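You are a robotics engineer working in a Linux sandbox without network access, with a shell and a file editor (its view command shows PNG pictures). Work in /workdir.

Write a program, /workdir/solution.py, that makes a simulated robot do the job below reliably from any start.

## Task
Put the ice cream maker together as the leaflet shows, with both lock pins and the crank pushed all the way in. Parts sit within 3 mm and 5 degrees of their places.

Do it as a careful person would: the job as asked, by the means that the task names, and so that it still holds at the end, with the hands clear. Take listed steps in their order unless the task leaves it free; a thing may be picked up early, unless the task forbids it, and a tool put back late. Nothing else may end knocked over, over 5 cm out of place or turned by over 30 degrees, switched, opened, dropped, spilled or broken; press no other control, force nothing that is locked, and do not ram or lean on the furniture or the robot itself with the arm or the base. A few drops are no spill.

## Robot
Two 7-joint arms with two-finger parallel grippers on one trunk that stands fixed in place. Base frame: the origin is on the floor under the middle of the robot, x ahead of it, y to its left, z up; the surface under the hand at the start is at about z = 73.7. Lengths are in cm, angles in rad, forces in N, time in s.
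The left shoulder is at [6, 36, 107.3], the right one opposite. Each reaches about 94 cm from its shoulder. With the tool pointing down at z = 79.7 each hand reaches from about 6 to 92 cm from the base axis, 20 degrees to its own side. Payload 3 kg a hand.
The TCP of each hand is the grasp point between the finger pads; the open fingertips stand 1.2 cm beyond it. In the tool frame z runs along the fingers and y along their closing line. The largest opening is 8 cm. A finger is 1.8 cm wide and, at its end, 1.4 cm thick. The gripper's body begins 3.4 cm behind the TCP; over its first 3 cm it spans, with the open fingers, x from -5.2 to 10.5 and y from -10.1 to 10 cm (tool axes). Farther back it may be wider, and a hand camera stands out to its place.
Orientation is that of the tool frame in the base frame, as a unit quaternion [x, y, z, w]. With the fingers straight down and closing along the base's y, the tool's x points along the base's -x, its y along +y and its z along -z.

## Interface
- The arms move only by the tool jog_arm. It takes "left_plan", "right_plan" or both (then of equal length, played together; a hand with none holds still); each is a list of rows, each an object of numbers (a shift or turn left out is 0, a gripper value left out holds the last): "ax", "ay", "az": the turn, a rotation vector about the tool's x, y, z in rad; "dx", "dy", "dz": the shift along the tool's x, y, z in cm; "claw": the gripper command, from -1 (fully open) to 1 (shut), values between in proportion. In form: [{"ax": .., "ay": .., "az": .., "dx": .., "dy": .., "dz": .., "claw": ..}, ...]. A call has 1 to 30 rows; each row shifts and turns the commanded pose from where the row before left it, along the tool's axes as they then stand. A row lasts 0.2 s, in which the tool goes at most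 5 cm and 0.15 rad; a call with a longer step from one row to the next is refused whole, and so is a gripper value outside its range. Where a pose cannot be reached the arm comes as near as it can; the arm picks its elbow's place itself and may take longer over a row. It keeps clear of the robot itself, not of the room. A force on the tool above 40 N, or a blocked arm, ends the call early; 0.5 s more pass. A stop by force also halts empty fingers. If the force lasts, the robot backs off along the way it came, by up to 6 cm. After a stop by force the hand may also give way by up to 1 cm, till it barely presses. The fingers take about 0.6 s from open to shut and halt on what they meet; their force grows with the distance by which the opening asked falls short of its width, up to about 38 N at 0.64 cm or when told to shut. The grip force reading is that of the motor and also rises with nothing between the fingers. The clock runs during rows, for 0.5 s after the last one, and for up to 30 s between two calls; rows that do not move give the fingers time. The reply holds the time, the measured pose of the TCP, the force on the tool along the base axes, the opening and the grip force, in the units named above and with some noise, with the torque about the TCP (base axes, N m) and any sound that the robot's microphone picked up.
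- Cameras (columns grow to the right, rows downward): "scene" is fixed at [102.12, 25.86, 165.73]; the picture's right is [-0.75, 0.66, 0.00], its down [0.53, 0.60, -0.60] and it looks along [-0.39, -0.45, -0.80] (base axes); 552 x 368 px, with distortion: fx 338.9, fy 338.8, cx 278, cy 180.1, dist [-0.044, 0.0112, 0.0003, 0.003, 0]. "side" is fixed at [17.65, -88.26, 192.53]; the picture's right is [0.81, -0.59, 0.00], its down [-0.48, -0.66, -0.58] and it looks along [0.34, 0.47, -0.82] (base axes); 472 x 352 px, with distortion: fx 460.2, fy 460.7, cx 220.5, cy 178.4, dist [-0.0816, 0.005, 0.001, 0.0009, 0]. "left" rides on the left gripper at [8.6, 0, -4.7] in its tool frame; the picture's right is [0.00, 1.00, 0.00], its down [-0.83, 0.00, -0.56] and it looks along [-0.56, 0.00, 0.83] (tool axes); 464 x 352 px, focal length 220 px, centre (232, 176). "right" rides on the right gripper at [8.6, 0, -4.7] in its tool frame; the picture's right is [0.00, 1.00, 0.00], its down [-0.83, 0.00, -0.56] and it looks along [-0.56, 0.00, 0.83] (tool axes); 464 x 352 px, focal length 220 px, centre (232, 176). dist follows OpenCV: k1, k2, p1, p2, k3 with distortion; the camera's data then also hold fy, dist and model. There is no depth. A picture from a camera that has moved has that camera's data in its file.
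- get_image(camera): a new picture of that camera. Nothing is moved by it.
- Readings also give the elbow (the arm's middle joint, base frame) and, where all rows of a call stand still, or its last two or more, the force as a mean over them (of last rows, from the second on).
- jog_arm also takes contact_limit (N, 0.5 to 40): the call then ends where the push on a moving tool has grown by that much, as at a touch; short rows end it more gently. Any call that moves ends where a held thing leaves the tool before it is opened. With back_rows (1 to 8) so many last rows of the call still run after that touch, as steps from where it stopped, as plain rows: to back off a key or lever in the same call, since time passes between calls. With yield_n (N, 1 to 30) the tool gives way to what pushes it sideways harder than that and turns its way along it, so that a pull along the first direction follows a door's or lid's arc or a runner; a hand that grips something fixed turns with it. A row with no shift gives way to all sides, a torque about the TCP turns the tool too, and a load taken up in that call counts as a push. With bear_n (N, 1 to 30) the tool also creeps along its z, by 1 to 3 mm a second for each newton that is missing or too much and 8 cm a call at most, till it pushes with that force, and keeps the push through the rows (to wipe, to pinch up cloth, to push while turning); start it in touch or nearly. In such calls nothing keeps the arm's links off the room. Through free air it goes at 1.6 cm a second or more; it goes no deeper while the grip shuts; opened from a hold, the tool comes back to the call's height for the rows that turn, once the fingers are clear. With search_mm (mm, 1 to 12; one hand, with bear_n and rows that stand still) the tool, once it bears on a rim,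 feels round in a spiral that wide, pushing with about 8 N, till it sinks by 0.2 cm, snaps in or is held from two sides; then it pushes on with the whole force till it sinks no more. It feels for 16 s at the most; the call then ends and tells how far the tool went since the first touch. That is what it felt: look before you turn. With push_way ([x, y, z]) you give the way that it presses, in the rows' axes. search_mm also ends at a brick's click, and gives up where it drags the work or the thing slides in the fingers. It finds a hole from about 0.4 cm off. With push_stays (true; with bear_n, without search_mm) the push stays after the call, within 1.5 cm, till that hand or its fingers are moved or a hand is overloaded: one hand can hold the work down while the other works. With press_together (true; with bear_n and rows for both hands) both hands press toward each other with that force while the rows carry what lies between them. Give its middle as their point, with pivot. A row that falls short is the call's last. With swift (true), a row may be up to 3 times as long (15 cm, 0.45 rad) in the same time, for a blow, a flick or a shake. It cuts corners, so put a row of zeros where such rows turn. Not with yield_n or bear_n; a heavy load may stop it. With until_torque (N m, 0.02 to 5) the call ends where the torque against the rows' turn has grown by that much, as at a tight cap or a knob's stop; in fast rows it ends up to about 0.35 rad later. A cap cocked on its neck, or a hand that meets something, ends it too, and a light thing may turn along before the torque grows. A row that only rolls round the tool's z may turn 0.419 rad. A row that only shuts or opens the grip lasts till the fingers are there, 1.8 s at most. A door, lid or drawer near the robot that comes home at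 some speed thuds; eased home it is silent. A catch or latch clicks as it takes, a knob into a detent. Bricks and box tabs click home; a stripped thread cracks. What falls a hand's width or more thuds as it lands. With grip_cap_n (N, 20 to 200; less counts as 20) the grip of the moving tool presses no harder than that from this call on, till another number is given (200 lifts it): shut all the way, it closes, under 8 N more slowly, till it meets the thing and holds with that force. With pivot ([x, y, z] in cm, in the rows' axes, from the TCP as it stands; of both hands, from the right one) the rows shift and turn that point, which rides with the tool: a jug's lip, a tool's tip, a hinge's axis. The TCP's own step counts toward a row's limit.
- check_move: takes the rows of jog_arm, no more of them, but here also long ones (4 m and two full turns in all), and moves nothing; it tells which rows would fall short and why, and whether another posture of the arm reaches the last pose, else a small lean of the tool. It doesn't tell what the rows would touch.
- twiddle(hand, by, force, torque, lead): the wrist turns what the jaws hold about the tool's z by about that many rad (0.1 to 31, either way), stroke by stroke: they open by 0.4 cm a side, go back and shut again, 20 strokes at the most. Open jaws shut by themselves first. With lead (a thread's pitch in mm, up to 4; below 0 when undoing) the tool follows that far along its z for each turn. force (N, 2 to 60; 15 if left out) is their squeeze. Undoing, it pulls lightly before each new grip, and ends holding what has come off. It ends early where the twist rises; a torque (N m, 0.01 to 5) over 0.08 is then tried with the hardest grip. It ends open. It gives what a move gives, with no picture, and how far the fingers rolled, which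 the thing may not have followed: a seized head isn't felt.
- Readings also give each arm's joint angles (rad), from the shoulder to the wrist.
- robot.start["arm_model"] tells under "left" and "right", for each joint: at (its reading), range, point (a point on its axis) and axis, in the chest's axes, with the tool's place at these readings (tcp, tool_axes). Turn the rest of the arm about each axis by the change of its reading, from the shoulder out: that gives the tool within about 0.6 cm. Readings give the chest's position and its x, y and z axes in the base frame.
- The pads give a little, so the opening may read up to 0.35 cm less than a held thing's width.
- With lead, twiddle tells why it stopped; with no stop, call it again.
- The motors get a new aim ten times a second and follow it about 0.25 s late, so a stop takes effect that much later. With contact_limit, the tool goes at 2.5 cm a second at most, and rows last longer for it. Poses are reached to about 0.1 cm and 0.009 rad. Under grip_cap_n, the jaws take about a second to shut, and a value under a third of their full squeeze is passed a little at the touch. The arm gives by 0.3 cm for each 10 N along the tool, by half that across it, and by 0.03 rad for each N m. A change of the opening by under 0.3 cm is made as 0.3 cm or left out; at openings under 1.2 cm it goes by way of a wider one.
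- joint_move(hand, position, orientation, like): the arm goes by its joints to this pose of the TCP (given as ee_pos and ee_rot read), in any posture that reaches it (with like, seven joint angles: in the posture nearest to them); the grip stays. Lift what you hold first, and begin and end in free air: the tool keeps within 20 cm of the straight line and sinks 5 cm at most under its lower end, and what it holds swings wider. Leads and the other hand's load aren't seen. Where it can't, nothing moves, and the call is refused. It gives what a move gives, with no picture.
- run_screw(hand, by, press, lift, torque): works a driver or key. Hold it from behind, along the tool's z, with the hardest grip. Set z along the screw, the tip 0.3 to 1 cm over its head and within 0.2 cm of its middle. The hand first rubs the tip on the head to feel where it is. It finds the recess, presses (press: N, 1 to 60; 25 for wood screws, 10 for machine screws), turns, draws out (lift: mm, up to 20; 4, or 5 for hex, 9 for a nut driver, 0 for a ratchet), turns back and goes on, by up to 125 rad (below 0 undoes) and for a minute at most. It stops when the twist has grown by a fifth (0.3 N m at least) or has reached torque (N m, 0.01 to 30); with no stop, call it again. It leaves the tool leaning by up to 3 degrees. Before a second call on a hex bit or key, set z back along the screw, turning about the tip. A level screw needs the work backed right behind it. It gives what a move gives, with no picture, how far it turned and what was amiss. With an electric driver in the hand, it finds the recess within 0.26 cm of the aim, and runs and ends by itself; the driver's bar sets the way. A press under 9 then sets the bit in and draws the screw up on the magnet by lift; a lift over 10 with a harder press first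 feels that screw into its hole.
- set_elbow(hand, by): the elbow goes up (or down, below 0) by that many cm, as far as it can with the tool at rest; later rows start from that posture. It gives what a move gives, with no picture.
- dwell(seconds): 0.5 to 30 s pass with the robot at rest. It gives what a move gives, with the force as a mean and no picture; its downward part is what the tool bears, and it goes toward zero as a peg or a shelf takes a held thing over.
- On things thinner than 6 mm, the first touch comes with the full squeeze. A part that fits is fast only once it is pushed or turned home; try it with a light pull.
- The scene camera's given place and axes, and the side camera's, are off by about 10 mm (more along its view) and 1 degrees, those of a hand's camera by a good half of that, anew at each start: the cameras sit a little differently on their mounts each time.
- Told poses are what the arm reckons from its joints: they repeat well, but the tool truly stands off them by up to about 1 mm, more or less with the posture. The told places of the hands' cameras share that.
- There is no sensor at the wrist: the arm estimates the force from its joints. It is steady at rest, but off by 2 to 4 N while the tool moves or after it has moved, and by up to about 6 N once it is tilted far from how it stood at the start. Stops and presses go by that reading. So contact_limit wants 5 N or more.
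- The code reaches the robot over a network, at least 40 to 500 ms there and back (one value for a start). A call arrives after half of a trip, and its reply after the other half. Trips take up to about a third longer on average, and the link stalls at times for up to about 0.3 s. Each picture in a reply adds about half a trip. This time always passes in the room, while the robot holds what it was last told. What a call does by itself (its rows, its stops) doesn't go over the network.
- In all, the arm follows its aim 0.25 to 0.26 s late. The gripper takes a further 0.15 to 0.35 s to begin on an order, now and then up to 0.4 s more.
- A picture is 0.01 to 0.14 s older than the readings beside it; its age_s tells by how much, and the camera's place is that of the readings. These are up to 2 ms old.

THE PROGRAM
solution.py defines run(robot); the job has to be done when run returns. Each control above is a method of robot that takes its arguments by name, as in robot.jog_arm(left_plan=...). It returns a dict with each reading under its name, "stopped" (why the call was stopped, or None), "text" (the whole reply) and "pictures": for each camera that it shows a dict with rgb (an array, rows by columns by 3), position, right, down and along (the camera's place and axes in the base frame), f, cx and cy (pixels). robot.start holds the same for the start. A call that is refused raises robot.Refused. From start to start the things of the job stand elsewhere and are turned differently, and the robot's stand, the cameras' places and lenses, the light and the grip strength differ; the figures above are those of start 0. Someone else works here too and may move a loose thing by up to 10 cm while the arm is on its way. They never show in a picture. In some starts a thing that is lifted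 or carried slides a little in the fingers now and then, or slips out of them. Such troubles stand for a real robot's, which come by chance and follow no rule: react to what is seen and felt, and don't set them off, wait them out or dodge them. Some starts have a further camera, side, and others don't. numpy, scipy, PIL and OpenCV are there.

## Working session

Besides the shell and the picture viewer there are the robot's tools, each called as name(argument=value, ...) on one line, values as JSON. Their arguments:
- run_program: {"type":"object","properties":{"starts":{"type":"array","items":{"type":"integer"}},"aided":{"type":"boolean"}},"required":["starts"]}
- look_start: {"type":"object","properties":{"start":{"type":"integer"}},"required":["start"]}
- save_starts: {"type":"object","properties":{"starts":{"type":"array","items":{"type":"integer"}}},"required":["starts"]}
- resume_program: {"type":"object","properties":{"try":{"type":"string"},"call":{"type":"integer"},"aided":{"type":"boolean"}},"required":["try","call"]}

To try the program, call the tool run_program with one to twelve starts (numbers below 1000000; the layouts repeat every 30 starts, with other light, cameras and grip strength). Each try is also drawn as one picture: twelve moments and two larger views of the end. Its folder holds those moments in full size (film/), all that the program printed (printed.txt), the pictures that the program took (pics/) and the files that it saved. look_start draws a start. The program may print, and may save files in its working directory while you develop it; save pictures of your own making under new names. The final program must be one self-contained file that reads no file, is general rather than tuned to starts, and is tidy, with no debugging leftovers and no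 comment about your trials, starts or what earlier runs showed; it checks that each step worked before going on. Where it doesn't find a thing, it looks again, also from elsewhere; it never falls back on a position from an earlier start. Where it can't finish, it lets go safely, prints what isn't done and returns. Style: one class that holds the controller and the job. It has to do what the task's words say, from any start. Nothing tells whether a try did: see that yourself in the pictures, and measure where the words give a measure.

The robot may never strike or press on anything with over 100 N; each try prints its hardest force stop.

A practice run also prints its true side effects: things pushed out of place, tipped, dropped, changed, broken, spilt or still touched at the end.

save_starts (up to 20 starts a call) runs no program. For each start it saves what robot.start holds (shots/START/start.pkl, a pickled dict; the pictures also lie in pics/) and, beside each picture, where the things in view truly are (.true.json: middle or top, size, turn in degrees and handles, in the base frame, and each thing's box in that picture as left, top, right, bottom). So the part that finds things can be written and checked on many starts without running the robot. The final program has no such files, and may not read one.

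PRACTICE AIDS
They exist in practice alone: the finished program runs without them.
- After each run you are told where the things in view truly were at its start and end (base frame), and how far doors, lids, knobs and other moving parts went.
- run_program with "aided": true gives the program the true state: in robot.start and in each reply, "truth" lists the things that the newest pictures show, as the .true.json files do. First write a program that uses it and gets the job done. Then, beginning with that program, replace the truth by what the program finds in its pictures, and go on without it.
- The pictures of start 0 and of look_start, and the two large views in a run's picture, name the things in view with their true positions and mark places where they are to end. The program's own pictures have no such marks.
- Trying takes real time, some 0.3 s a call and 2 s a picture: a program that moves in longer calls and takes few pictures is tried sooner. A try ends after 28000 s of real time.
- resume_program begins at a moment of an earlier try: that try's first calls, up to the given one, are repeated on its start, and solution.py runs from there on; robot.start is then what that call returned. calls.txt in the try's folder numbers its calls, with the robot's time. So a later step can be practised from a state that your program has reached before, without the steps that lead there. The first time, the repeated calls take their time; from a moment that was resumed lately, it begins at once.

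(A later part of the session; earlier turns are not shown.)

```bash
cd /workdir && cat src/2_shapes.py src/3_vision.py
```

```text
# ---------------------------------------------------------------- shapes of the things

PLAIN, GREEN, RED, PALE, BRASS, STEEL, FOREIGN = range(7)


def solid(outline, profile, colour, pose=SAME):
    """A body made of an outline, scaled and lifted by each (scale, z) of a closed profile."""
    rings = [[(x * scale, y * scale, z) for x, y in outline] for scale, z in profile]
    return transform(pose, rings), colour


def arc(radius, angles):
    return [(radius * np.cos(a), radius * np.sin(a)) for a in np.radians(angles)]


def lathe(profile, colour, pose=SAME, sides=24):
    return solid(arc(1 + (np.pi / sides) ** 2 / 6, np.arange(sides) * 360 / sides), profile, colour, pose)


def rod(radius, start, end, colour, pose=SAME, bevels=(0.0, 0.0)):
    profile = [(0, start), (radius - bevels[0], start), (radius, start + bevels[0]),
               (radius, end - bevels[1]), (radius - bevels[1], end), (0, end)]
    return lathe(list(dict.fromkeys(profile)), colour, pose, 16)


def prism(outline, start, end, colour, pose=SAME):
    middle = np.mean(outline, axis=0)
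    return solid(outline - middle, [(0, start), (1, start), (1, end), (0, end)], colour, pose @ shift(*middle))


def box(xs, ys, zs, colour, pose=SAME):
    return prism([(xs[0], ys[0]), (xs[1], ys[0]), (xs[1], ys[1]), (xs[0], ys[1])], *zs, colour, pose)


def shape_of(solids, spacing):
    """Triangles of the solids, and marks along every edge that may show as a crease or an outline."""
    triangles, colours, marks = [], [], []
    for a, colour in solids:
        b, d = np.roll(a, -1, 1), np.roll(a, -1, 0)
        c = np.roll(b, -1, 0)
        faces = np.stack([np.stack([a, b, c], 2), np.stack([a, c, d], 2)]).reshape(-1, 3, 3)
        faces = faces[norm(np.cross(faces[:, 1] - faces[:, 0], faces[:, 2] - faces[:, 0]), axis=1) > 1e-6]
        triangles.extend(faces)
        colours.extend([colour] * len(faces))
        normal = unit(np.cross(c - a, d - b))
        for end, other in ((b, np.roll(normal, 1, 0)), (d, np.roll(normal, 1, 1))):
            for p, q, one, two in zip(*(array.reshape(-1, 3) for array in (a, end, normal, other))):
                length = norm(q - p)
                if length > 0.01 and norm(np.cross(one, two)) > 0.02:
                    count = int(np.ceil(length / spacing))
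                    marks.extend([*(p + (q - p) * (k + 0.5) / count), *(q - p) / length, *one, *two, length / count]
                                 for k in range(count))
    marks, triangles = np.array(marks), np.array(triangles)
    normals = marks[:, 6:12].reshape(-1, 2, 3)
    middle = (triangles.min((0, 1)) + triangles.max((0, 1))) / 2
    return SimpleNamespace(
        triangles=triangles, colours=np.array(colours), points=marks[:, :3], tangents=marks[:, 3:6],
        normals=normals, lengths=marks[:, 12], crease=normals.prod(1).sum(1) < 0.8, middle=middle,
        radius=norm(triangles - middle, axis=2).max(),
        cloud=marks[np.unique(np.round(marks[:, :3] / 0.6), axis=0, return_index=True)[1], :3])


def tub_solids():
    """Origin under the middle, the label and the pin holes toward -y, the crank's side toward +x."""
    solids = [lathe([(0, 0), (6.8, 0), (7.78, 12.5), (7.15, 12.9), (6.2, 1.2), (0, 1.2)], PLAIN, sides=36),
              lathe([(7.3, 9.5), (7.6, 9.5), (7.66, 10.3), (7.3, 10.3)], PLAIN, sides=36)]
    for end in (1, -1):
        solids.append(rod(0.48, 1.5, 1.74, GREEN, shift(8.1 * end, 0, 14.0) @ rx(90)))
        solids += [box(sorted(np.multiply(xs, end)), ys, zs, GREEN) for xs, ys, zs in (
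            ((6.92, 9.3), (0.77, 2.03), (12.8, 15.16)), ((6.92, 9.3), (-1.73, -0.77), (12.8, 15.16)),
            ((9.4, 9.78), (-1.73, 2.03), (12.8, 15.16)), ((7.65, 9.78), (-1.73, 2.03), (12.55, 12.8)),
            ((7.72, 8.05), (-0.95, 0.95), (9.6, 12.5)))]
    return solids


def dasher_solids():
    """Origin at the foot; the slots of the paddles are drawn as plain patches."""
    solids = [rod(0.41, 0, 14.2, STEEL, bevels=(0.22, 0.22))]
    for side in map(rz, (0, 90, 180, 270)):
        solids.append(prism([(0, 2.3), (2.9, 2.3), (3.5, 2.9), (3.5, 9.2), (0, 9.2)], -0.15, 0.15, PALE, side @ rx(90)))
        solids += [box((1.1, 2.7), (-0.16, 0.16), (z - 0.52, z + 0.52), PLAIN, side) for z in (3.85, 5.75, 7.65)]
    return solids


def frame_solids():
    """Origin between the feet, the tube toward +x."""
    return [box((-9.3, 9.3), (-0.7, 0.7), (2.4, 3.38), GREEN),
            box((6.9, 9.3), (-0.7, 0.7), (0, 2.4), GREEN), box((-9.3, -6.9), (-0.7, 0.7), (0, 2.4), GREEN),
            lathe([(0, 2.4), (2.08, 2.4), (2.08, 5.1), (1.9, 5.4), (1.3, 5.7), (0, 5.8)], GREEN),
            lathe([(0.7, 0), (1, 0), (1, 8.25), (0.7, 8.25)], GREEN, shift(z=4.4) @ ry(90))]


def crank_solids():
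    """Origin where the shaft, which points toward -x, meets the arm, which hangs toward -z."""
    section = [(0.12, -0.75), (0.52, -0.75), (0.64, -0.6), (0.64, 0.6), (0.52, 0.75), (0.12, 0.75), (0, 0.6), (0, -0.6)]
    return [rod(0.5, -8.95, 0.3, STEEL, ry(90), (0.2, 0)), prism(section, -8.22, 0.72, GREEN),
            rod(1.0, 0.75, 6.1, RED, shift(z=-7.5) @ ry(90), (0.28, 0.32))]


SHAPES = {
    "tray": shape_of([solid([(13.25, 15), (-13.25, 15), (-13.25, -15), (13.25, -15)],
                            [(0, 0), (1, 0), (1, 1.45), (0.96, 1.45), (0.96, 0.6), (0, 0.6)], PLAIN)], 0.8),
    "tub": shape_of(tub_solids(), 0.3),
    "framed tub": shape_of(tub_solids() + [(rings + 12.8 * UP, colour) for rings, colour in frame_solids()], 0.35),
    "can": shape_of([lathe([(0, 0), (3.97, 0), (4, 10.8), (3.7, 10.8), (3.7, 0.4), (0, 0.4)], PALE, sides=36)], 0.4),
    "dasher": shape_of(dasher_solids(), 0.4),
    "cover": shape_of([lathe([(0.47, 0), (4.44, 0), (4.44, 1.02), (4.28, 1.2), (1.2, 1.2), (1.2, 2.5), (0.47, 2.5)],
                             PALE, sides=36)], 0.3),
    "gear": shape_of([lathe([(0.47, 0), (1.9, 0), (1.9, 1.2), (0.6, 1.2), (0.47, 1.05)], BRASS, sides=36)], 0.25),
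    "frame": shape_of(frame_solids(), 0.35),
    "pin": shape_of([rod(0.8, -1.6, 0, RED, rx(-90), (0.19, 0)), rod(0.3, -0.3, 3.2, STEEL, rx(-90), (0, 0.22))], 0.15),
    "crank": shape_of(crank_solids(), 0.3),
}
FINGER = shape_of([box((-0.95, 0.95), (0, 1.5), (-0.65, 1.1), PLAIN),
                   prism([(0.8, -0.5), (1.8, -3.4), (3.3, -3.4), (1.7, -0.5)], -1.1, 1.1, PLAIN, ry(90) @ rz(90))], 1.0)


# ---------------------------------------------------------------- seeing

MOUNT = shift(8.6, 0, -4.7) @ ry(-34.28) @ rz(90)
# By colour: how far its edges are where they seem, and how surely it shows (metal mirrors the room).
EDGE_WEIGHT = np.array([0.3, 1, 1, 1, 1, 0.3, 0])
TINT_WEIGHT = np.array([0, 0.9, 0.9, 0.35, 0.3, 0, 0])


def make_view(picture, opening, correction=SAME):
    """A hand camera's picture with its pose, the tool's pose and the fingers that stand in it."""
    told = shift(*picture["position"])
    told[:3, :3] = Rotation.from_matrix(np.array([picture[k] for k in ("right", "down", "along")]).T).as_matrix()
    tool = told @ inv(MOUNT)
    rgb = np.ascontiguousarray(picture["rgb"], np.uint8)
    return SimpleNamespace(
        rgb=rgb, smooth=cv2.GaussianBlur(rgb.astype(np.float32), (0, 0), 0.6), told=told, tool=tool,
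        pose=told @ correction, f=picture["f"], centre=np.array([picture["cx"], picture["cy"]]) - 0.5,
        blind=np.concatenate([transform(tool @ rz(a) @ shift(y=opening / 2), FINGER.triangles) for a in (0, 180)]))


def project(view, points):
    local = transform(inv(view.pose), points)
    return local[..., :2] / np.maximum(local[..., 2:], 0.01) * view.f + view.centre


def in_picture(view, pixels, margin=3):
    return ((pixels > margin) & (pixels < np.array(view.rgb.shape[1::-1]) - 1 - margin)).all(-1)


def sample(image, pixels, mode=cv2.INTER_LINEAR):
    return cv2.remap(image, pixels.astype(np.float32), None, mode, borderMode=cv2.BORDER_REPLICATE)


def open_mask(view):
    """1 where the picture shows the room rather than the fingers."""
    mask = np.ones(view.rgb.shape[:2], np.uint8)
    for corners in project(view, view.blind):
        cv2.fillConvexPoly(mask, np.round(corners).astype(np.int32), 0)
    return cv2.erode(mask, np.ones((7, 7), np.uint8), borderValue=0)


def tints(rgb):
    """How much each pixel looks like each of the colours, from 0 to 1."""
    r, g, b = np.moveaxis(rgb, -1, 0)
    green = ramp((g - r) / (g + r + 20), -0.01, 0.1)
    red = ramp((r - 2 * g + b) / (r + 30), 0.14, 0.3)
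    pale = ramp((r - b) / (r + b + 10), 0.26, 0.12) * ramp(g, 25, 60) * (1 - green)
    brass = ramp((g - b) / (g + b + 20), 0.2, 0.36) * (1 - green) * (1 - red)
    return np.stack([0 * r, green, red, pale, brass, pale, 0 * r], -1)


def match_features(views):
    """Rows of two views' numbers and the directions, each in its camera, of a spot that both show."""
    sift, found, rows = cv2.SIFT_create(contrastThreshold=0.01, enable_precise_upscale=True), [], []
    for view in views:
        mask = cv2.erode(open_mask(view), np.ones((31, 31), np.uint8))
        keys, codes = sift.detectAndCompute(cv2.cvtColor(view.rgb, cv2.COLOR_RGB2GRAY), mask)
        small = np.array([key.size < 8 for key in keys])
        rays = np.array([[*(key.pt - view.centre) / view.f, 1] for key in keys])
        found.append((rays[small], np.sqrt(codes / codes.sum(1, keepdims=True))[small]))
    for i, j in combinations(range(len(views)), 2):
        rows += [[i, j, *found[i][0][best.queryIdx], *found[j][0][best.trainIdx]]
                 for best, second in cv2.BFMatcher().knnMatch(found[i][1], found[j][1], k=2)
                 if best.distance < 0.7 * second.distance]
    return np.array(rows)


def calibrate(views):
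    """How the camera truly sits against its told pose, and the spots of the room that showed this."""
    told, matches = np.array([view.told for view in views]), match_features(views)

    def rays(x, rows):
        poses = told @ shift(*x[:3]) @ turn(x[3:])
        one, two = poses[rows[:, 0].astype(int)], poses[rows[:, 1].astype(int)]
        return (one[:, :3, 3], two[:, :3, 3] - one[:, :3, 3],
                unit(np.einsum("nij,nj->ni", one[:, :3, :3], rows[:, 2:5])),
                unit(np.einsum("nij,nj->ni", two[:, :3, :3], rows[:, 5:8])))

    def misses(x, rows):
        _, base, a, b = rays(x, rows)
        across_a, across_b = np.cross(base, a), np.cross(base, b)
        return views[0].f * (a * across_b).sum(1) / np.hypot(norm(across_a, axis=1), norm(across_b, axis=1))

    x = np.zeros(6)
    for gate, scale in ((20, 3), (5, 1), (1.5, 0.3)):
        x = least_squares(misses, x, args=(matches[abs(misses(x, matches)) < gate],),
                          loss="cauchy", f_scale=scale, x_scale="jac").x
    origin, base, a, b = rays(x, matches[abs(misses(x, matches)) < 0.5])
    across = np.cross(a, b)
    depth = (np.cross(base, b) * across).sum(1) / (across ** 2).sum(1)
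    return shift(*x[:3]) @ turn(x[3:]), (origin + a * depth[:, None])[(norm(across, axis=1) > 0.15) & (depth > 10)]


def first_hits(triangles, points):
    """For rays from the origin to points: the point's distance over that of the first triangle met, and which."""
    a, b, c = np.moveaxis(triangles, 1, 0)
    volume = (a * np.cross(b, c)).sum(1)
    front = np.flatnonzero(volume < -1e-7)
    shares = [points.astype(np.float32) @ (np.cross(p[front], q[front]) / volume[front, None]).astype(np.float32).T
              for p, q in ((b, c), (c, a), (a, b))]
    nearness = sum(shares) * (np.minimum.reduce(shares) > -1e-5)
    return nearness.max(1), front[nearness.argmax(1)]


def visible_marks(shape, pose, eye, blind):
    """The marks that an eye sees of a shape, with the colours on their two sides and their weights."""
    points = transform(pose, shape.points) - eye
    facing = np.einsum("nkj,nj->nk", shape.normals @ pose[:3, :3].T, points) < 0
    outline = facing[:, 0] != facing[:, 1]
    kept = np.flatnonzero(outline | (shape.crease & facing[:, 0]))
    triangles = np.concatenate([transform(pose, shape.triangles), blind]) - eye
    colours = np.concatenate([shape.colours, np.full(len(blind), FOREIGN)])
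    distance = norm(points, axis=1)
    kept = kept[(first_hits(triangles, points[kept])[0] - 1) * distance[kept] < 0.05]
    tangents = shape.tangents[kept] @ pose[:3, :3].T
    across = np.cross(unit(points[kept]), tangents)
    sides = []
    for sign in (-1, 1):
        nearness, which = first_hits(triangles, points[kept] + sign * unit(across) * distance[kept, None] / 220)
        sides.append(np.where(nearness > 0, colours[which], PLAIN))
    weights = shape.lengths[kept] * norm(across, axis=1) * EDGE_WEIGHT[np.array(sides)].max(0)
    weights *= np.where(sides[0] != sides[1], 1, np.where(outline[kept], 0.7, 0.4))
    return points[kept] + eye, tangents, np.transpose(sides), weights


def measure_edges(shape, pose, view, blind, offsets):
    """For each mark seen: its place, its pixels per cm of motion, its weight and the edge strength across it."""
    points, tangents, sides, weights = visible_marks(shape, pose, view.pose[:3, 3], np.concatenate([view.blind, *blind]))
    seen = in_picture(view, project(view, points)) & (weights > 0)
    if not seen.any():
        return None
    points, tangents, sides, weights = points[seen], tangents[seen], sides[seen], weights[seen]
    pixels = project(view, points)
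    along = unit(project(view, points + 0.01 * tangents) - pixels)
    across = along[:, ::-1] * [-1, 1]
    gains = np.stack([((project(view, points + step) - pixels) * across).sum(1) * 100 for step in np.eye(3) / 100], 1)
    line = pixels[:, None] + offsets[:, None] * across[:, None]

    def band(aside, ahead):
        return sample(view.smooth, line + (aside * across + ahead * along)[:, None], cv2.INTER_CUBIC).clip(0)

    a, b, c, d = band(-0.7, -0.9), band(-0.7, 0.9), band(0.7, -0.9), band(0.7, 0.9)
    step, slant = norm(c + d - a - b, axis=2) / 2.8, norm(b + d - a - c, axis=2) / 3.6
    trust = step ** 2 / (step ** 2 + (3 * slant) ** 2 + (2.5 + 0.015 * norm(a + d, axis=2)) ** 2)
    before, after = tints(band(-1.5, 0)), tints(band(1.5, 0))
    rows = np.arange(len(points))
    for colour, inside, outside in ((sides[:, 0], before, after), (sides[:, 1], after, before)):
        bounded = (sides[:, 0] != sides[:, 1]) & (sides.max(1) != FOREIGN)
        likeness = ramp(inside[rows, :, colour] - 0.6 * outside[rows, :, colour] * bounded[:, None], 0, 0.6)
        trust *= 1 - TINT_WEIGHT[colour, None] * (1 - likeness)
    return points, gains, weights * np.minimum(norm(gains, axis=1), 12), step, trust


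def fit(shape, pose, views, axes, spread, blind=(), reach=8):
    """Moves a shape till its edges lie on those in the views.

    spread tells how far it may be off along and (in degrees) about the given axes, reach how many pixels.
    Gives the pose and the share of its edges that the views confirm.
    """
    spread = np.r_[spread[:3], np.radians(spread[3:])]
    local, x, share = inv(axes) @ pose, np.zeros(6), 0.0
    dice = np.random.default_rng(0)
    for width in (reach, (reach + 3) / 2, 3, 2.5):
        offsets = np.arange(-width, width + 0.1, 0.5)
        found = [edges for edges in (measure_edges(shape, pose, view, blind, offsets) for view in views) if edges]
        if not found:
            return pose, 0.0
        points, gains, weights, step, trust = map(np.concatenate, zip(*found))
        gains = gains @ axes[:3, :3]
        slope = np.c_[gains, np.cross(transform(inv(axes), points) - x[:3], gains)] * spread
        left, mid, right = step[:, :-2], step[:, 1:-1], step[:, 2:]
        peaks = trust[:, 1:-1] * ((mid > left) & (mid >= right))
        places = offsets[1:-1] + 0.25 * ((right - left) / np.maximum(2 * mid - left - right, 1e-6)).clip(-1, 1)
        prior, change = x / spread, np.zeros(6)
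        if width > 3:
            table = np.pad(gaussian_filter1d(peaks, 1.8, axis=1, mode="constant"), ((0, 0), (1, 1))) * 4.5
            stiffness = slope.T @ (slope * weights[:, None]) / weights.sum()
            for pixels in (width / 2, width / 3, width / 5, 0.7):
                trials = dice.multivariate_normal(change, inv(np.eye(6) + 2 * stiffness / pixels ** 2), 250)
                trials[0] = change
                cells = np.round((slope @ trials.T + width) * 2).astype(int).clip(0, len(offsets) - 1)
                merit = weights @ np.take_along_axis(table, cells, 1) / weights.sum()
                change = trials[np.argmax(merit - 0.004 * ((prior + trials) ** 2).sum(1))]
        for blur in (1.0, 1.0, 0.8, 0.8, 0.6, 0.6, 0.5, 0.5, 0.5):
            misses = places - (slope @ change)[:, None]
            belief = peaks * np.exp(-0.5 * (misses / blur) ** 2)
            belief *= (weights / (belief.sum(1) + 0.25))[:, None]
            change = np.linalg.solve(slope.T @ (slope * belief.sum(1)[:, None]) + 6 * np.eye(6),
                                     slope.T @ (belief * places).sum(1) - 6 * prior)
        share = weights @ (peaks * np.exp(-0.5 * misses ** 2)).max(1) / (weights.sum() + 10)
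        x += change * spread
        pose = axes @ shift(*x[:3]) @ turn(x[3:]) @ local
    return pose, share


def plan_layer(views, masks, grid, height):
    """The views laid on a level grid at a height: mean edge strength in eight directions, then mean tints."""
    total, count = 0, np.float32(0.5)
    directions = np.float32(arc(1, np.arange(8) * 45))
    for view, mask in zip(views, masks):
        pixels = project(view, grid + height * UP)
        seen = sample(mask, pixels).astype(np.float32)[..., None]
        image = sample(view.smooth, pixels)
        dx, dy = (cv2.Sobel(np.log(image + 30), -1, *order) / 8 for order in ((0, 1), (1, 0)))
        edge = np.stack([(dx * dx - dy * dy).sum(2), 2 * (dx * dy).sum(2)], 2)
        edge /= norm(edge, axis=2, keepdims=True) + 0.06 ** 2
        total += seen * np.concatenate([cv2.GaussianBlur(edge, (0, 0), 0.6) @ directions.T, tints(image)], 2)
        count = count + seen
    return np.ascontiguousarray(np.moveaxis(total / count, 2, 0))


def search(shape, rest, period, views, low, high, count):
    """Likely poses of a shape that lies as in the pose rest, turned any way, between two corners of the table."""
    cell = max(0.25, shape.radius / 40)
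    rest = shift(*-transform(rest, shape.middle)[:2]) @ rest
    points, tangents, sides, weights = visible_marks(shape, rest, rest[2, 3] * UP + [0.01, 0.02, 80], np.zeros((0, 3, 3)))
    chosen = np.searchsorted(np.cumsum(weights) / weights.sum(), (np.arange(120) + 0.5) / 120)
    border = int(shape.radius / cell) + 4
    xs, ys = (np.arange(a - border * cell, b + border * cell, cell) for a, b in zip(low, high))
    grid = np.stack([*np.meshgrid(xs, ys, indexing="ij"), np.zeros((len(xs), len(ys)))], 2)
    masks = [open_mask(view) for view in views]
    heights = np.round(points[:, 2] * 2) / 2
    layers = {height: plan_layer(views, masks, grid, height) for height in set(heights[chosen])}

    def window(layer, point):
        i, j = np.round(point[:2] / cell).astype(int) + border
        return layer[i:i + len(xs) - 2 * border, j:j + len(ys) - 2 * border]

    yaws = np.arange(0, period or 1, min(12, np.degrees(1.5 * cell / shape.radius)))
    scores = np.zeros((len(yaws), len(xs) - 2 * border, len(ys) - 2 * border), np.float32)
    for score, yaw in zip(scores, yaws):
        spots, normals = transform(rz(yaw), points[chosen]), transform(rz(yaw - 90), unit(tangents[chosen] * [1, 1, 0]))
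        for spot, normal, (before, after), height in zip(spots, normals, sides[chosen], heights[chosen]):
            score += window(layers[height][round(heading(normal) / 22.5) % 8], spot)
            for colour, other, aside in ((before, after, -0.3 * normal), (after, before, 0.3 * normal)):
                if colour != PLAIN:
                    score += 0.5 * window(layers[height][8 + colour], spot + aside)
                    if other != colour:
                        score -= 0.3 * window(layers[height][8 + colour], spot - 2 * aside)
    best = scores.max(0)
    tops = sorted(zip(*np.nonzero(best == maximum_filter(best, 7))), key=lambda top: -best[top])[:count]
    return [shift(xs[i + border], ys[j + border]) @ rz(yaws[scores[:, i, j].argmax()]) @ rest for i, j in tops]
```

```bash
cd /workdir && cat dev/hooks.py dev/lib.py dev/show.py dev/plan.py dev/lg.sh dev/ed.py dev/build.sh; sh dev/build.sh dev/hooks.py; python -c "import solution"
```

```text
# ================= development logging (not part of the final program)
import pickle, time, traceback, sys
np.set_printoptions(suppress=True, precision=2, linewidth=220)
LOG = []; VIEWS = []; FITS = []; STATE = SimpleNamespace(truth=None, n=0, job=None, last={})
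TN = {'ice cream tub': 'tub', 'cream can': 'can', 'dasher': 'dasher', 'can cover': 'cover', 'drive gear': 'gear', 'gear frame': 'frame', 'can tray': 'tray', 'gear tray': 'tray', 'lock pin': 'pin', 'hand crank': 'crank'}
def log(*a): LOG.append(f'[{STATE.n}] ' + ' '.join(map(str, a)))
class Spy:
    def __init__(s, r): s.r = r; s.start = r.start; s.Refused = r.Refused
    def __getattr__(s, k):
        def f(**kw):
            o = getattr(s.r, k)(**kw); STATE.n += 1
            STATE.truth = o.get('truth') or STATE.truth
            extra = [l[:260] for l in o['text'].split('\n') if not l.startswith(('left_', 'right_', 'clock', 'chest', 'left joints allow', 'right joints allow', 'every row', 'stops so far'))]
            if k == 'jog_arm':
                h = 'left' if 'left_plan' in kw else 'right'; rows = kw[h + '_plan']
                who = '>'.join(f.name for f in traceback.extract_stack()[-7:-1] if f.name not in ('play', 'w', 'run', 'install', 'attempt'))
                log('   .', h[0], who, len(rows), 't', o['clock'], np.array(o[h + '_ee_pos']), 'F', np.array(o[h + '_wrist_force']).round(), 'w', o[h + '_grip_width'], o[h + '_grip_force'],
                    {a: b for a, b in kw.items() if 'plan' not in a} or '', f"Fo {np.round(o[OTHER[h] + '_wrist_force'])} {o[OTHER[h] + '_ee_pos']}" if 'push' in who and 'aim' not in who and '>brace' not in who else '', ('!! ' + ' | '.join(extra)) if extra else '')
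            elif k != 'get_image' and extra: log('   .', k, extra)
            return o
        return f
_mv = make_view
def make_view(picture, opening, correction=SAME):
    v = _mv(picture, opening, correction); v.id = len(VIEWS); v.truth = STATE.truth; v.name = str(STATE.n); VIEWS.append(v); return v
def versus(kind, pose, truth):
    c = transform(pose, SHAPES[kind].middle); ts = [t for t in truth or [] if TN.get(t['name']) == kind]
    if not ts: return f'at {c}'
    t = min(ts, key=lambda t: norm(c - t['centre']))
    return f"err {c - t['centre']} yaw {wrap(heading(pose[:, 0]) - t['yaw']):.1f} tilt {between(pose[:3, 2], UP):.1f}/{t['tilt']}"
_fit = fit
def fit(shape, pose, views, axes, spread, blind=(), reach=8):
    r = _fit(shape, pose, views, axes, spread, blind, reach); k = next(k for k in SHAPES if SHAPES[k] is shape)
    FITS.append(dict(n=STATE.n, kind=k, pose=pose, views=[v.id for v in views], axes=axes, spread=spread, reach=reach, out=r, world=dict(STATE.job.poses), held=STATE.job.held and STATE.job.held.name, by=sys._getframe(1).f_code.co_name)); return r
def hook(name, after=None, before=None):
    f = getattr(Assembler, name)
    def w(s, *a, **kw):
        n = len(FITS)
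        if before: log(before(s, *a))
        r = f(s, *a, **kw)
        if after: log(after(s, r, FITS[n:], *a))
        return r
    setattr(Assembler, name, w)
def fits_line(fs):
    if not fs: return 'no candidates'
    b = max(fs, key=lambda f: f['out'][1])
    return f"{b['kind']} n={len(fs)} v={len(b['views'])} share {b['out'][1]:.2f} moved {norm((b['out'][0] - b['pose'])[:3, 3]):.2f} " + versus(b['kind'], b['out'][0], sum([VIEWS[i].truth or [] for i in b['views'][::-1]], []))
hook('refit', lambda s, r, fs, *a: f"  refit {'ok' if r else 'FAIL'} " + fits_line(fs))
hook('see_held', lambda s, r, fs, *a: '  held ' + fits_line(fs) + f' inhand {s.held.pose[:3, 3]}')
hook('choose_grip', lambda s, r, fs, n, h: f'  grip {n} {h} ' + ('None' if r is None else f'{r.pose[:3, 3]} lean {np.degrees(s.posture(h, s.poses[n] @ r.pose)[0]).round()} roll {s.posture(h, s.poses[n] @ r.pose)[2]:.0f} strain {s.strain(h, s.poses[n] @ r.pose):.1f}'))
hook('slide_tub', before=lambda s, g: f'SLIDE {s.poses["tub"][:2, 3]} {heading(s.poses["tub"][:, 0]):.0f} -> {g[:2, 3]} {heading(g[:, 0]):.0f} {s.station_costs(g[None])[0].round(1)}')
hook('attempt', before=lambda s, n: f'ATTEMPT {n} t={s.readings["clock"]}')
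hook('release', before=lambda s, *a: f'  release short {s.short_by(s.held.name):.2f}')
hook('inspect', lambda s, r, fs, n, h: f'INSPECT {n} {r} {np.array(s.seat_error(n))} {(inv(STEPS[n].seat) @ inv(s.poses["tub"]) @ s.poses[n])[:3, 3]}')
_print = print
def print(*a): log('PRINT', *a); _print(f'[{STATE.n}]', *a)
def run(robot):
    job = STATE.job = Assembler(Spy(robot)); t = time.process_time()
    try: job.run()
    except Exception: _print(traceback.format_exc()[-450:])
    finally:
        _print('cpu', round(time.process_time() - t), 'pics', len(VIEWS), 'done', len(job.done))
        open('log.txt', 'w').write('\n'.join(LOG) + '\n')
        for v in VIEWS: v.smooth = None; v.blind = v.blind.astype('f4'); v.rgb = cv2.imencode('.png', v.rgb)[1]
        pickle.dump(dict(views=[vars(v) for v in VIEWS], fits=FITS, clutter=job.clutter, table=job.table), open('dump.pkl', 'wb'))
import sys,glob,json,pickle,time,os
sys.path.insert(0,'/workdir/dev')
for _f in sorted(glob.glob('/workdir/src/[0-9]_*.py')): exec(compile(open(_f).read(),_f,'exec'))
import tr
np.set_printoptions(suppress=True,precision=2,linewidth=200)
def loadpic(f):
    c=json.load(open(f.replace('.png','.json'))); c['rgb']=cv2.imread(f)[:,:,::-1].copy(); return c
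def runviews(run,h,skip0=False,n=99):
    fs=[f for f in sorted(glob.glob(f'/workdir/runs/{run}/pics/*{h}.png')) if not(skip0 and '/000_' in f)][:n]
    vs=[make_view(loadpic(f),8.0) for f in fs]
    cf=f'/workdir/tmp/cal2_{run}_{h}.pkl'
    if not os.path.exists(cf): pickle.dump(calibrate(vs),open(cf,'wb'))
    C,cloud=pickle.load(open(cf,'rb'))
    for v,f in zip(vs,fs): v.pose=v.told@C; v.name=os.path.basename(f)[:-4]
    return vs,cloud
def overlay(view,items,size=460,margin=12,blind=(),dots=True,gamma=1.3):
    P=[visible_marks(SHAPES[k],p,view.pose[:3,3],np.concatenate([view.blind,*blind]))[0] for k,p in items]
    uv=[project(view,p) for p in P]; a=np.concatenate(uv); a=a[in_picture(view,a,0)]
    if not len(a): return np.zeros((size,size,3),'u1')
    c=(a.min(0)+a.max(0))/2; w=(a.max(0)-a.min(0)).max()+2*margin; s=size/w
    A=np.array([[s,0,size/2-s*c[0]],[0,s,size/2-s*c[1]]])
    im=cv2.warpAffine(np.ascontiguousarray(view.rgb[:,:,::-1]),A,(size,size),flags=cv2.INTER_CUBIC)
    im=(255*(im/255)**(1/gamma)).astype('u1')
    if dots:
        for u,col in zip(uv,[(255,255,0),(255,0,255),(0,255,255)]*9):
            for p in u@A[:,:2].T+A[:,2]:
                if abs(p).max()<5000: cv2.circle(im,tuple(np.round(p*16).astype(int)),12,col,-1,cv2.LINE_AA,4)
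    cv2.putText(im,getattr(view,'name',''),(3,14),0,0.45,(0,255,255),1)
    return im
def sheet(ims,cols,out='/workdir/tmp/a.png'):
    ims=list(ims)
    while len(ims)%cols: ims.append(ims[0]*0)
    cv2.imwrite(out,np.vstack([np.hstack(ims[i:i+cols]) for i in range(0,len(ims),cols)]))
def kind(n): return n.rstrip('01')
def err(A,B):
    return np.r_[A[:3,3]-B[:3,3],np.degrees(rotvec(A@inv(B)))]
def closest(vs,k,p,n,maxd=45):
    m=transform(p,SHAPES[k].middle)
    ok=[v for v in vs if in_picture(v,project(v,transform(p,SHAPES[k].cloud))).mean()>0.9 and project(v,m)[1]<260 and norm(v.pose[:3,3]-m)<maxd]
    ok=sorted(ok,key=lambda v:norm(v.pose[:3,3]-m)); out=[]
    for v in ok:
        if all(norm(v.pose[:3,3]-o.pose[:3,3])>3 for o in out): out.append(v)
    return out[:n]
def logtruth(run):
    return tr.poses(list({(t['name'],tuple(t['centre'])):t for l in pickle.load(open(f'/workdir/runs/{run}/log.pkl','rb')) for t in l['truth']}.values()))
def load(run):
    d=pickle.load(open(glob.glob(f'/workdir/runs/{run}*/dump.pkl')[0],'rb'))
    vs=[]
    for v in d['views']:
        v=SimpleNamespace(**v); v.rgb=cv2.imdecode(v.rgb,1); v.smooth=cv2.GaussianBlur(v.rgb.astype(np.float32),(0,0),0.6); vs.append(v)
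    d['views']=vs
    return SimpleNamespace(**d)
def view_at(d,n): return next(v for v in d.views if int(v.name)>=n)
TN = {'ice cream tub': 'tub', 'cream can': 'can', 'dasher': 'dasher', 'can cover': 'cover', 'drive gear': 'gear', 'gear frame': 'frame', 'can tray': 'tray', 'gear tray': 'tray', 'lock pin': 'pin', 'hand crank': 'crank'}
def versus(kind,pose,views):
    c=transform(pose,SHAPES[kind].middle); ts=[t for v in views[::-1] for t in v.truth or [] if TN.get(t['name'])==kind]
    if not ts: return np.full(3,np.nan),None
    t=min(ts,key=lambda t:norm(c-t['centre'])); return c-t['centre'],t
def screens_of(f):
    if f['by']=='fit_from': return []
    mine=min([n for n in f['world'] if kind_of(n)==f['kind']],key=lambda n:norm((f['world'][n]-f['pose'])[:3,3]),default=None)
    return [transform(p,SHAPES[kind_of(n)].triangles) for n,p in f['world'].items() if n!=mine and n!=f['held'] and kind_of(n)!='tray']
def best_fits(d,k):
    g={}
    for f in d.fits:
        if f['kind']==k: g.setdefault((f['n'],tuple(f['views']),tuple(f['spread'])),[]).append(f)
    return [(fs[0] if fs[0]['by']=='fit_from' else max(fs,key=lambda f:f['out'][1])) for fs in g.values()]
def replay(d,f,pose=None):
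    vs=[d.views[i] for i in f['views']]
    p,s=fit(SHAPES[f['kind']],f['pose'] if pose is None else pose,vs,f['axes'],f['spread'],screens_of(f),f['reach'])
    return p,s,versus(f['kind'],p,vs)[0]
# show.py run:n[:kind] ...  overlay of the best fit at call n (last view)
from lib import *
ims=[];ds={}
for a in sys.argv[2:]:
    r,n,*k=a.split(':'); d=ds.get(r) or ds.setdefault(r,load(r))
    fs=[f for f in d.fits if f['n']==int(n) and (not k or f['kind']==k[0])]
    if k and k[0]=='raw':
        v=view_at(d,int(n)); im=cv2.copyMakeBorder(np.ascontiguousarray(v.rgb[:,2:462,::-1]),0,108,0,0,0); cv2.putText(im,v.name,(3,14),0,0.45,(0,255,255),1); ims.append(im); continue
    f=max(fs,key=lambda f:f['out'][1]); v=d.views[f['views'][int(k[1]) if len(k)>1 else -1]]
    ims.append(overlay(v,[(f['kind'],f['out'][0])],blind=screens_of(f),margin=25))
sheet(ims,int(sys.argv[1]))
from lib import *
class R:
    start=pickle.load(open('/workdir/shots/0/start.pkl','rb')); Refused=KeyError
    def check_move(s,**k): return {'text':''}
def job_for(s):
    W=tr.layout(s); j=Assembler(R()); j.table=W['tub'][2,3]
    j.poses={{'tray0':'tray 1','tray1':'tray 2','pin0':'pin 1','pin1':'pin 2'}.get(k,k):v for k,v in W.items()}
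    return j
if __name__=='__main__':
  for s in map(int,sys.argv[1:]):
    j=job_for(s); t=time.time(); g=j.choose_station()
    out=f'{s} {j.poses["tub"][:2,3]}->{g[:2,3]} {heading(g[:,0]):.0f} max {j.station_costs(g[None]).max():.1f}@{j.station_costs(g[None]).argmax()} |'
    j.poses['tub']=g
    for n,st in STEPS.items():
        gr=j.choose_grip(n,st.hand)
        if gr is None: out+=f' {n}:NONE'
        else:
            T=j.poses[n]@gr.pose; c=j.seatings(n,st.hand,inv(gr.pose),gr.width)[2]
            out+=f' {n[:3]}:{np.degrees(norm(j.posture(st.hand,T)[0])):.0f}/{j.strain(st.hand,T):.0f}/{c.min():.0f}'
        j.poses[n]=g@st.seat; j.done.append(n)
    print(out,f'{time.time()-t:.0f}s',flush=True)
def job_at(run,n,done=0):
    d=load(run); f=[f for f in d.fits if f['n']>=n][0]; j=Assembler(R()); j.poses=dict(f['world']); j.table=d.table; j.clutter=d.clutter; j.done=list(STEPS)[:done]; j.d=d
    return j
def why(j,hand,T,opening,others,own):
    ev=np.concatenate([others,own]); L=transform(inv(T),ev); near=transform(inv(T),others); near[:,1]=abs(near[:,1])-opening/2-FINGER_FLARE*(-0.3-near[:,2]).clip(0)
    w=j.posture(hand,T)[3]; al=unit(j.shoulders[hand]-w); fo=norm(ev-w-((ev-w)@al).clip(0)[:,None]*al,axis=1).min()
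    return f'strain {j.strain(hand,T):.1f} roll {j.posture(hand,T)[2]:.0f} stretch {norm(w-j.shoulders[hand]):.1f} boxes {np.round([box_distance(b[None],L) for b in HAND_BOXES],1)} fing {box_distance(FINGER_BOX,near):.2f} fore {fo:.0f} low {transform(T,HAND_CORNERS)[:,2].min()-j.table:.1f}'
#!/bin/sh
# lg.sh run from to
awk -F'[][]' -v a=$2 -v b=$3 '$2>=a && $2<=b' /workdir/runs/$1*/log.txt | sed 's/!! stops so far: [0-9]*, the hardest at [0-9]* N//; s/(the readings are from after the stop); the commanded pose is now the measured one//; s/  */ /g; s/contact_limit/cl/' | cut -c1-${4:-220}
import glob
def rep(old,new,n=1):
    hits=[f for f in glob.glob('/workdir/src/*.py')+['/workdir/dev/hooks.py'] if old in open(f).read()]
    assert len(hits)==1,(len(hits),old)
    s=open(hits[0]).read(); assert s.count(old)==n,(s.count(old),old)
    open(hits[0],'w').write(s.replace(old,new))
def method(name,new):
    """replace a whole method of the class"""
    import re
    f='/workdir/src/5_job.py'; s=open(f).read()
    m=re.search(r'^    def %s\(.*?(?=^    def |^    # ---|^\ndef )'%name,s,re.S|re.M); assert m,name
    open(f,'w').write(s[:m.start()]+(new.strip('\n')+'\n\n' if new.strip() else '')+s[m.end():])
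#!/bin/sh
cd /workdir; cat src/[0-9]_*.py "$@" > solution.py; python3 -c "import ast;ast.parse(open('solution.py').read())"; wc -l solution.py
1268 solution.py
```

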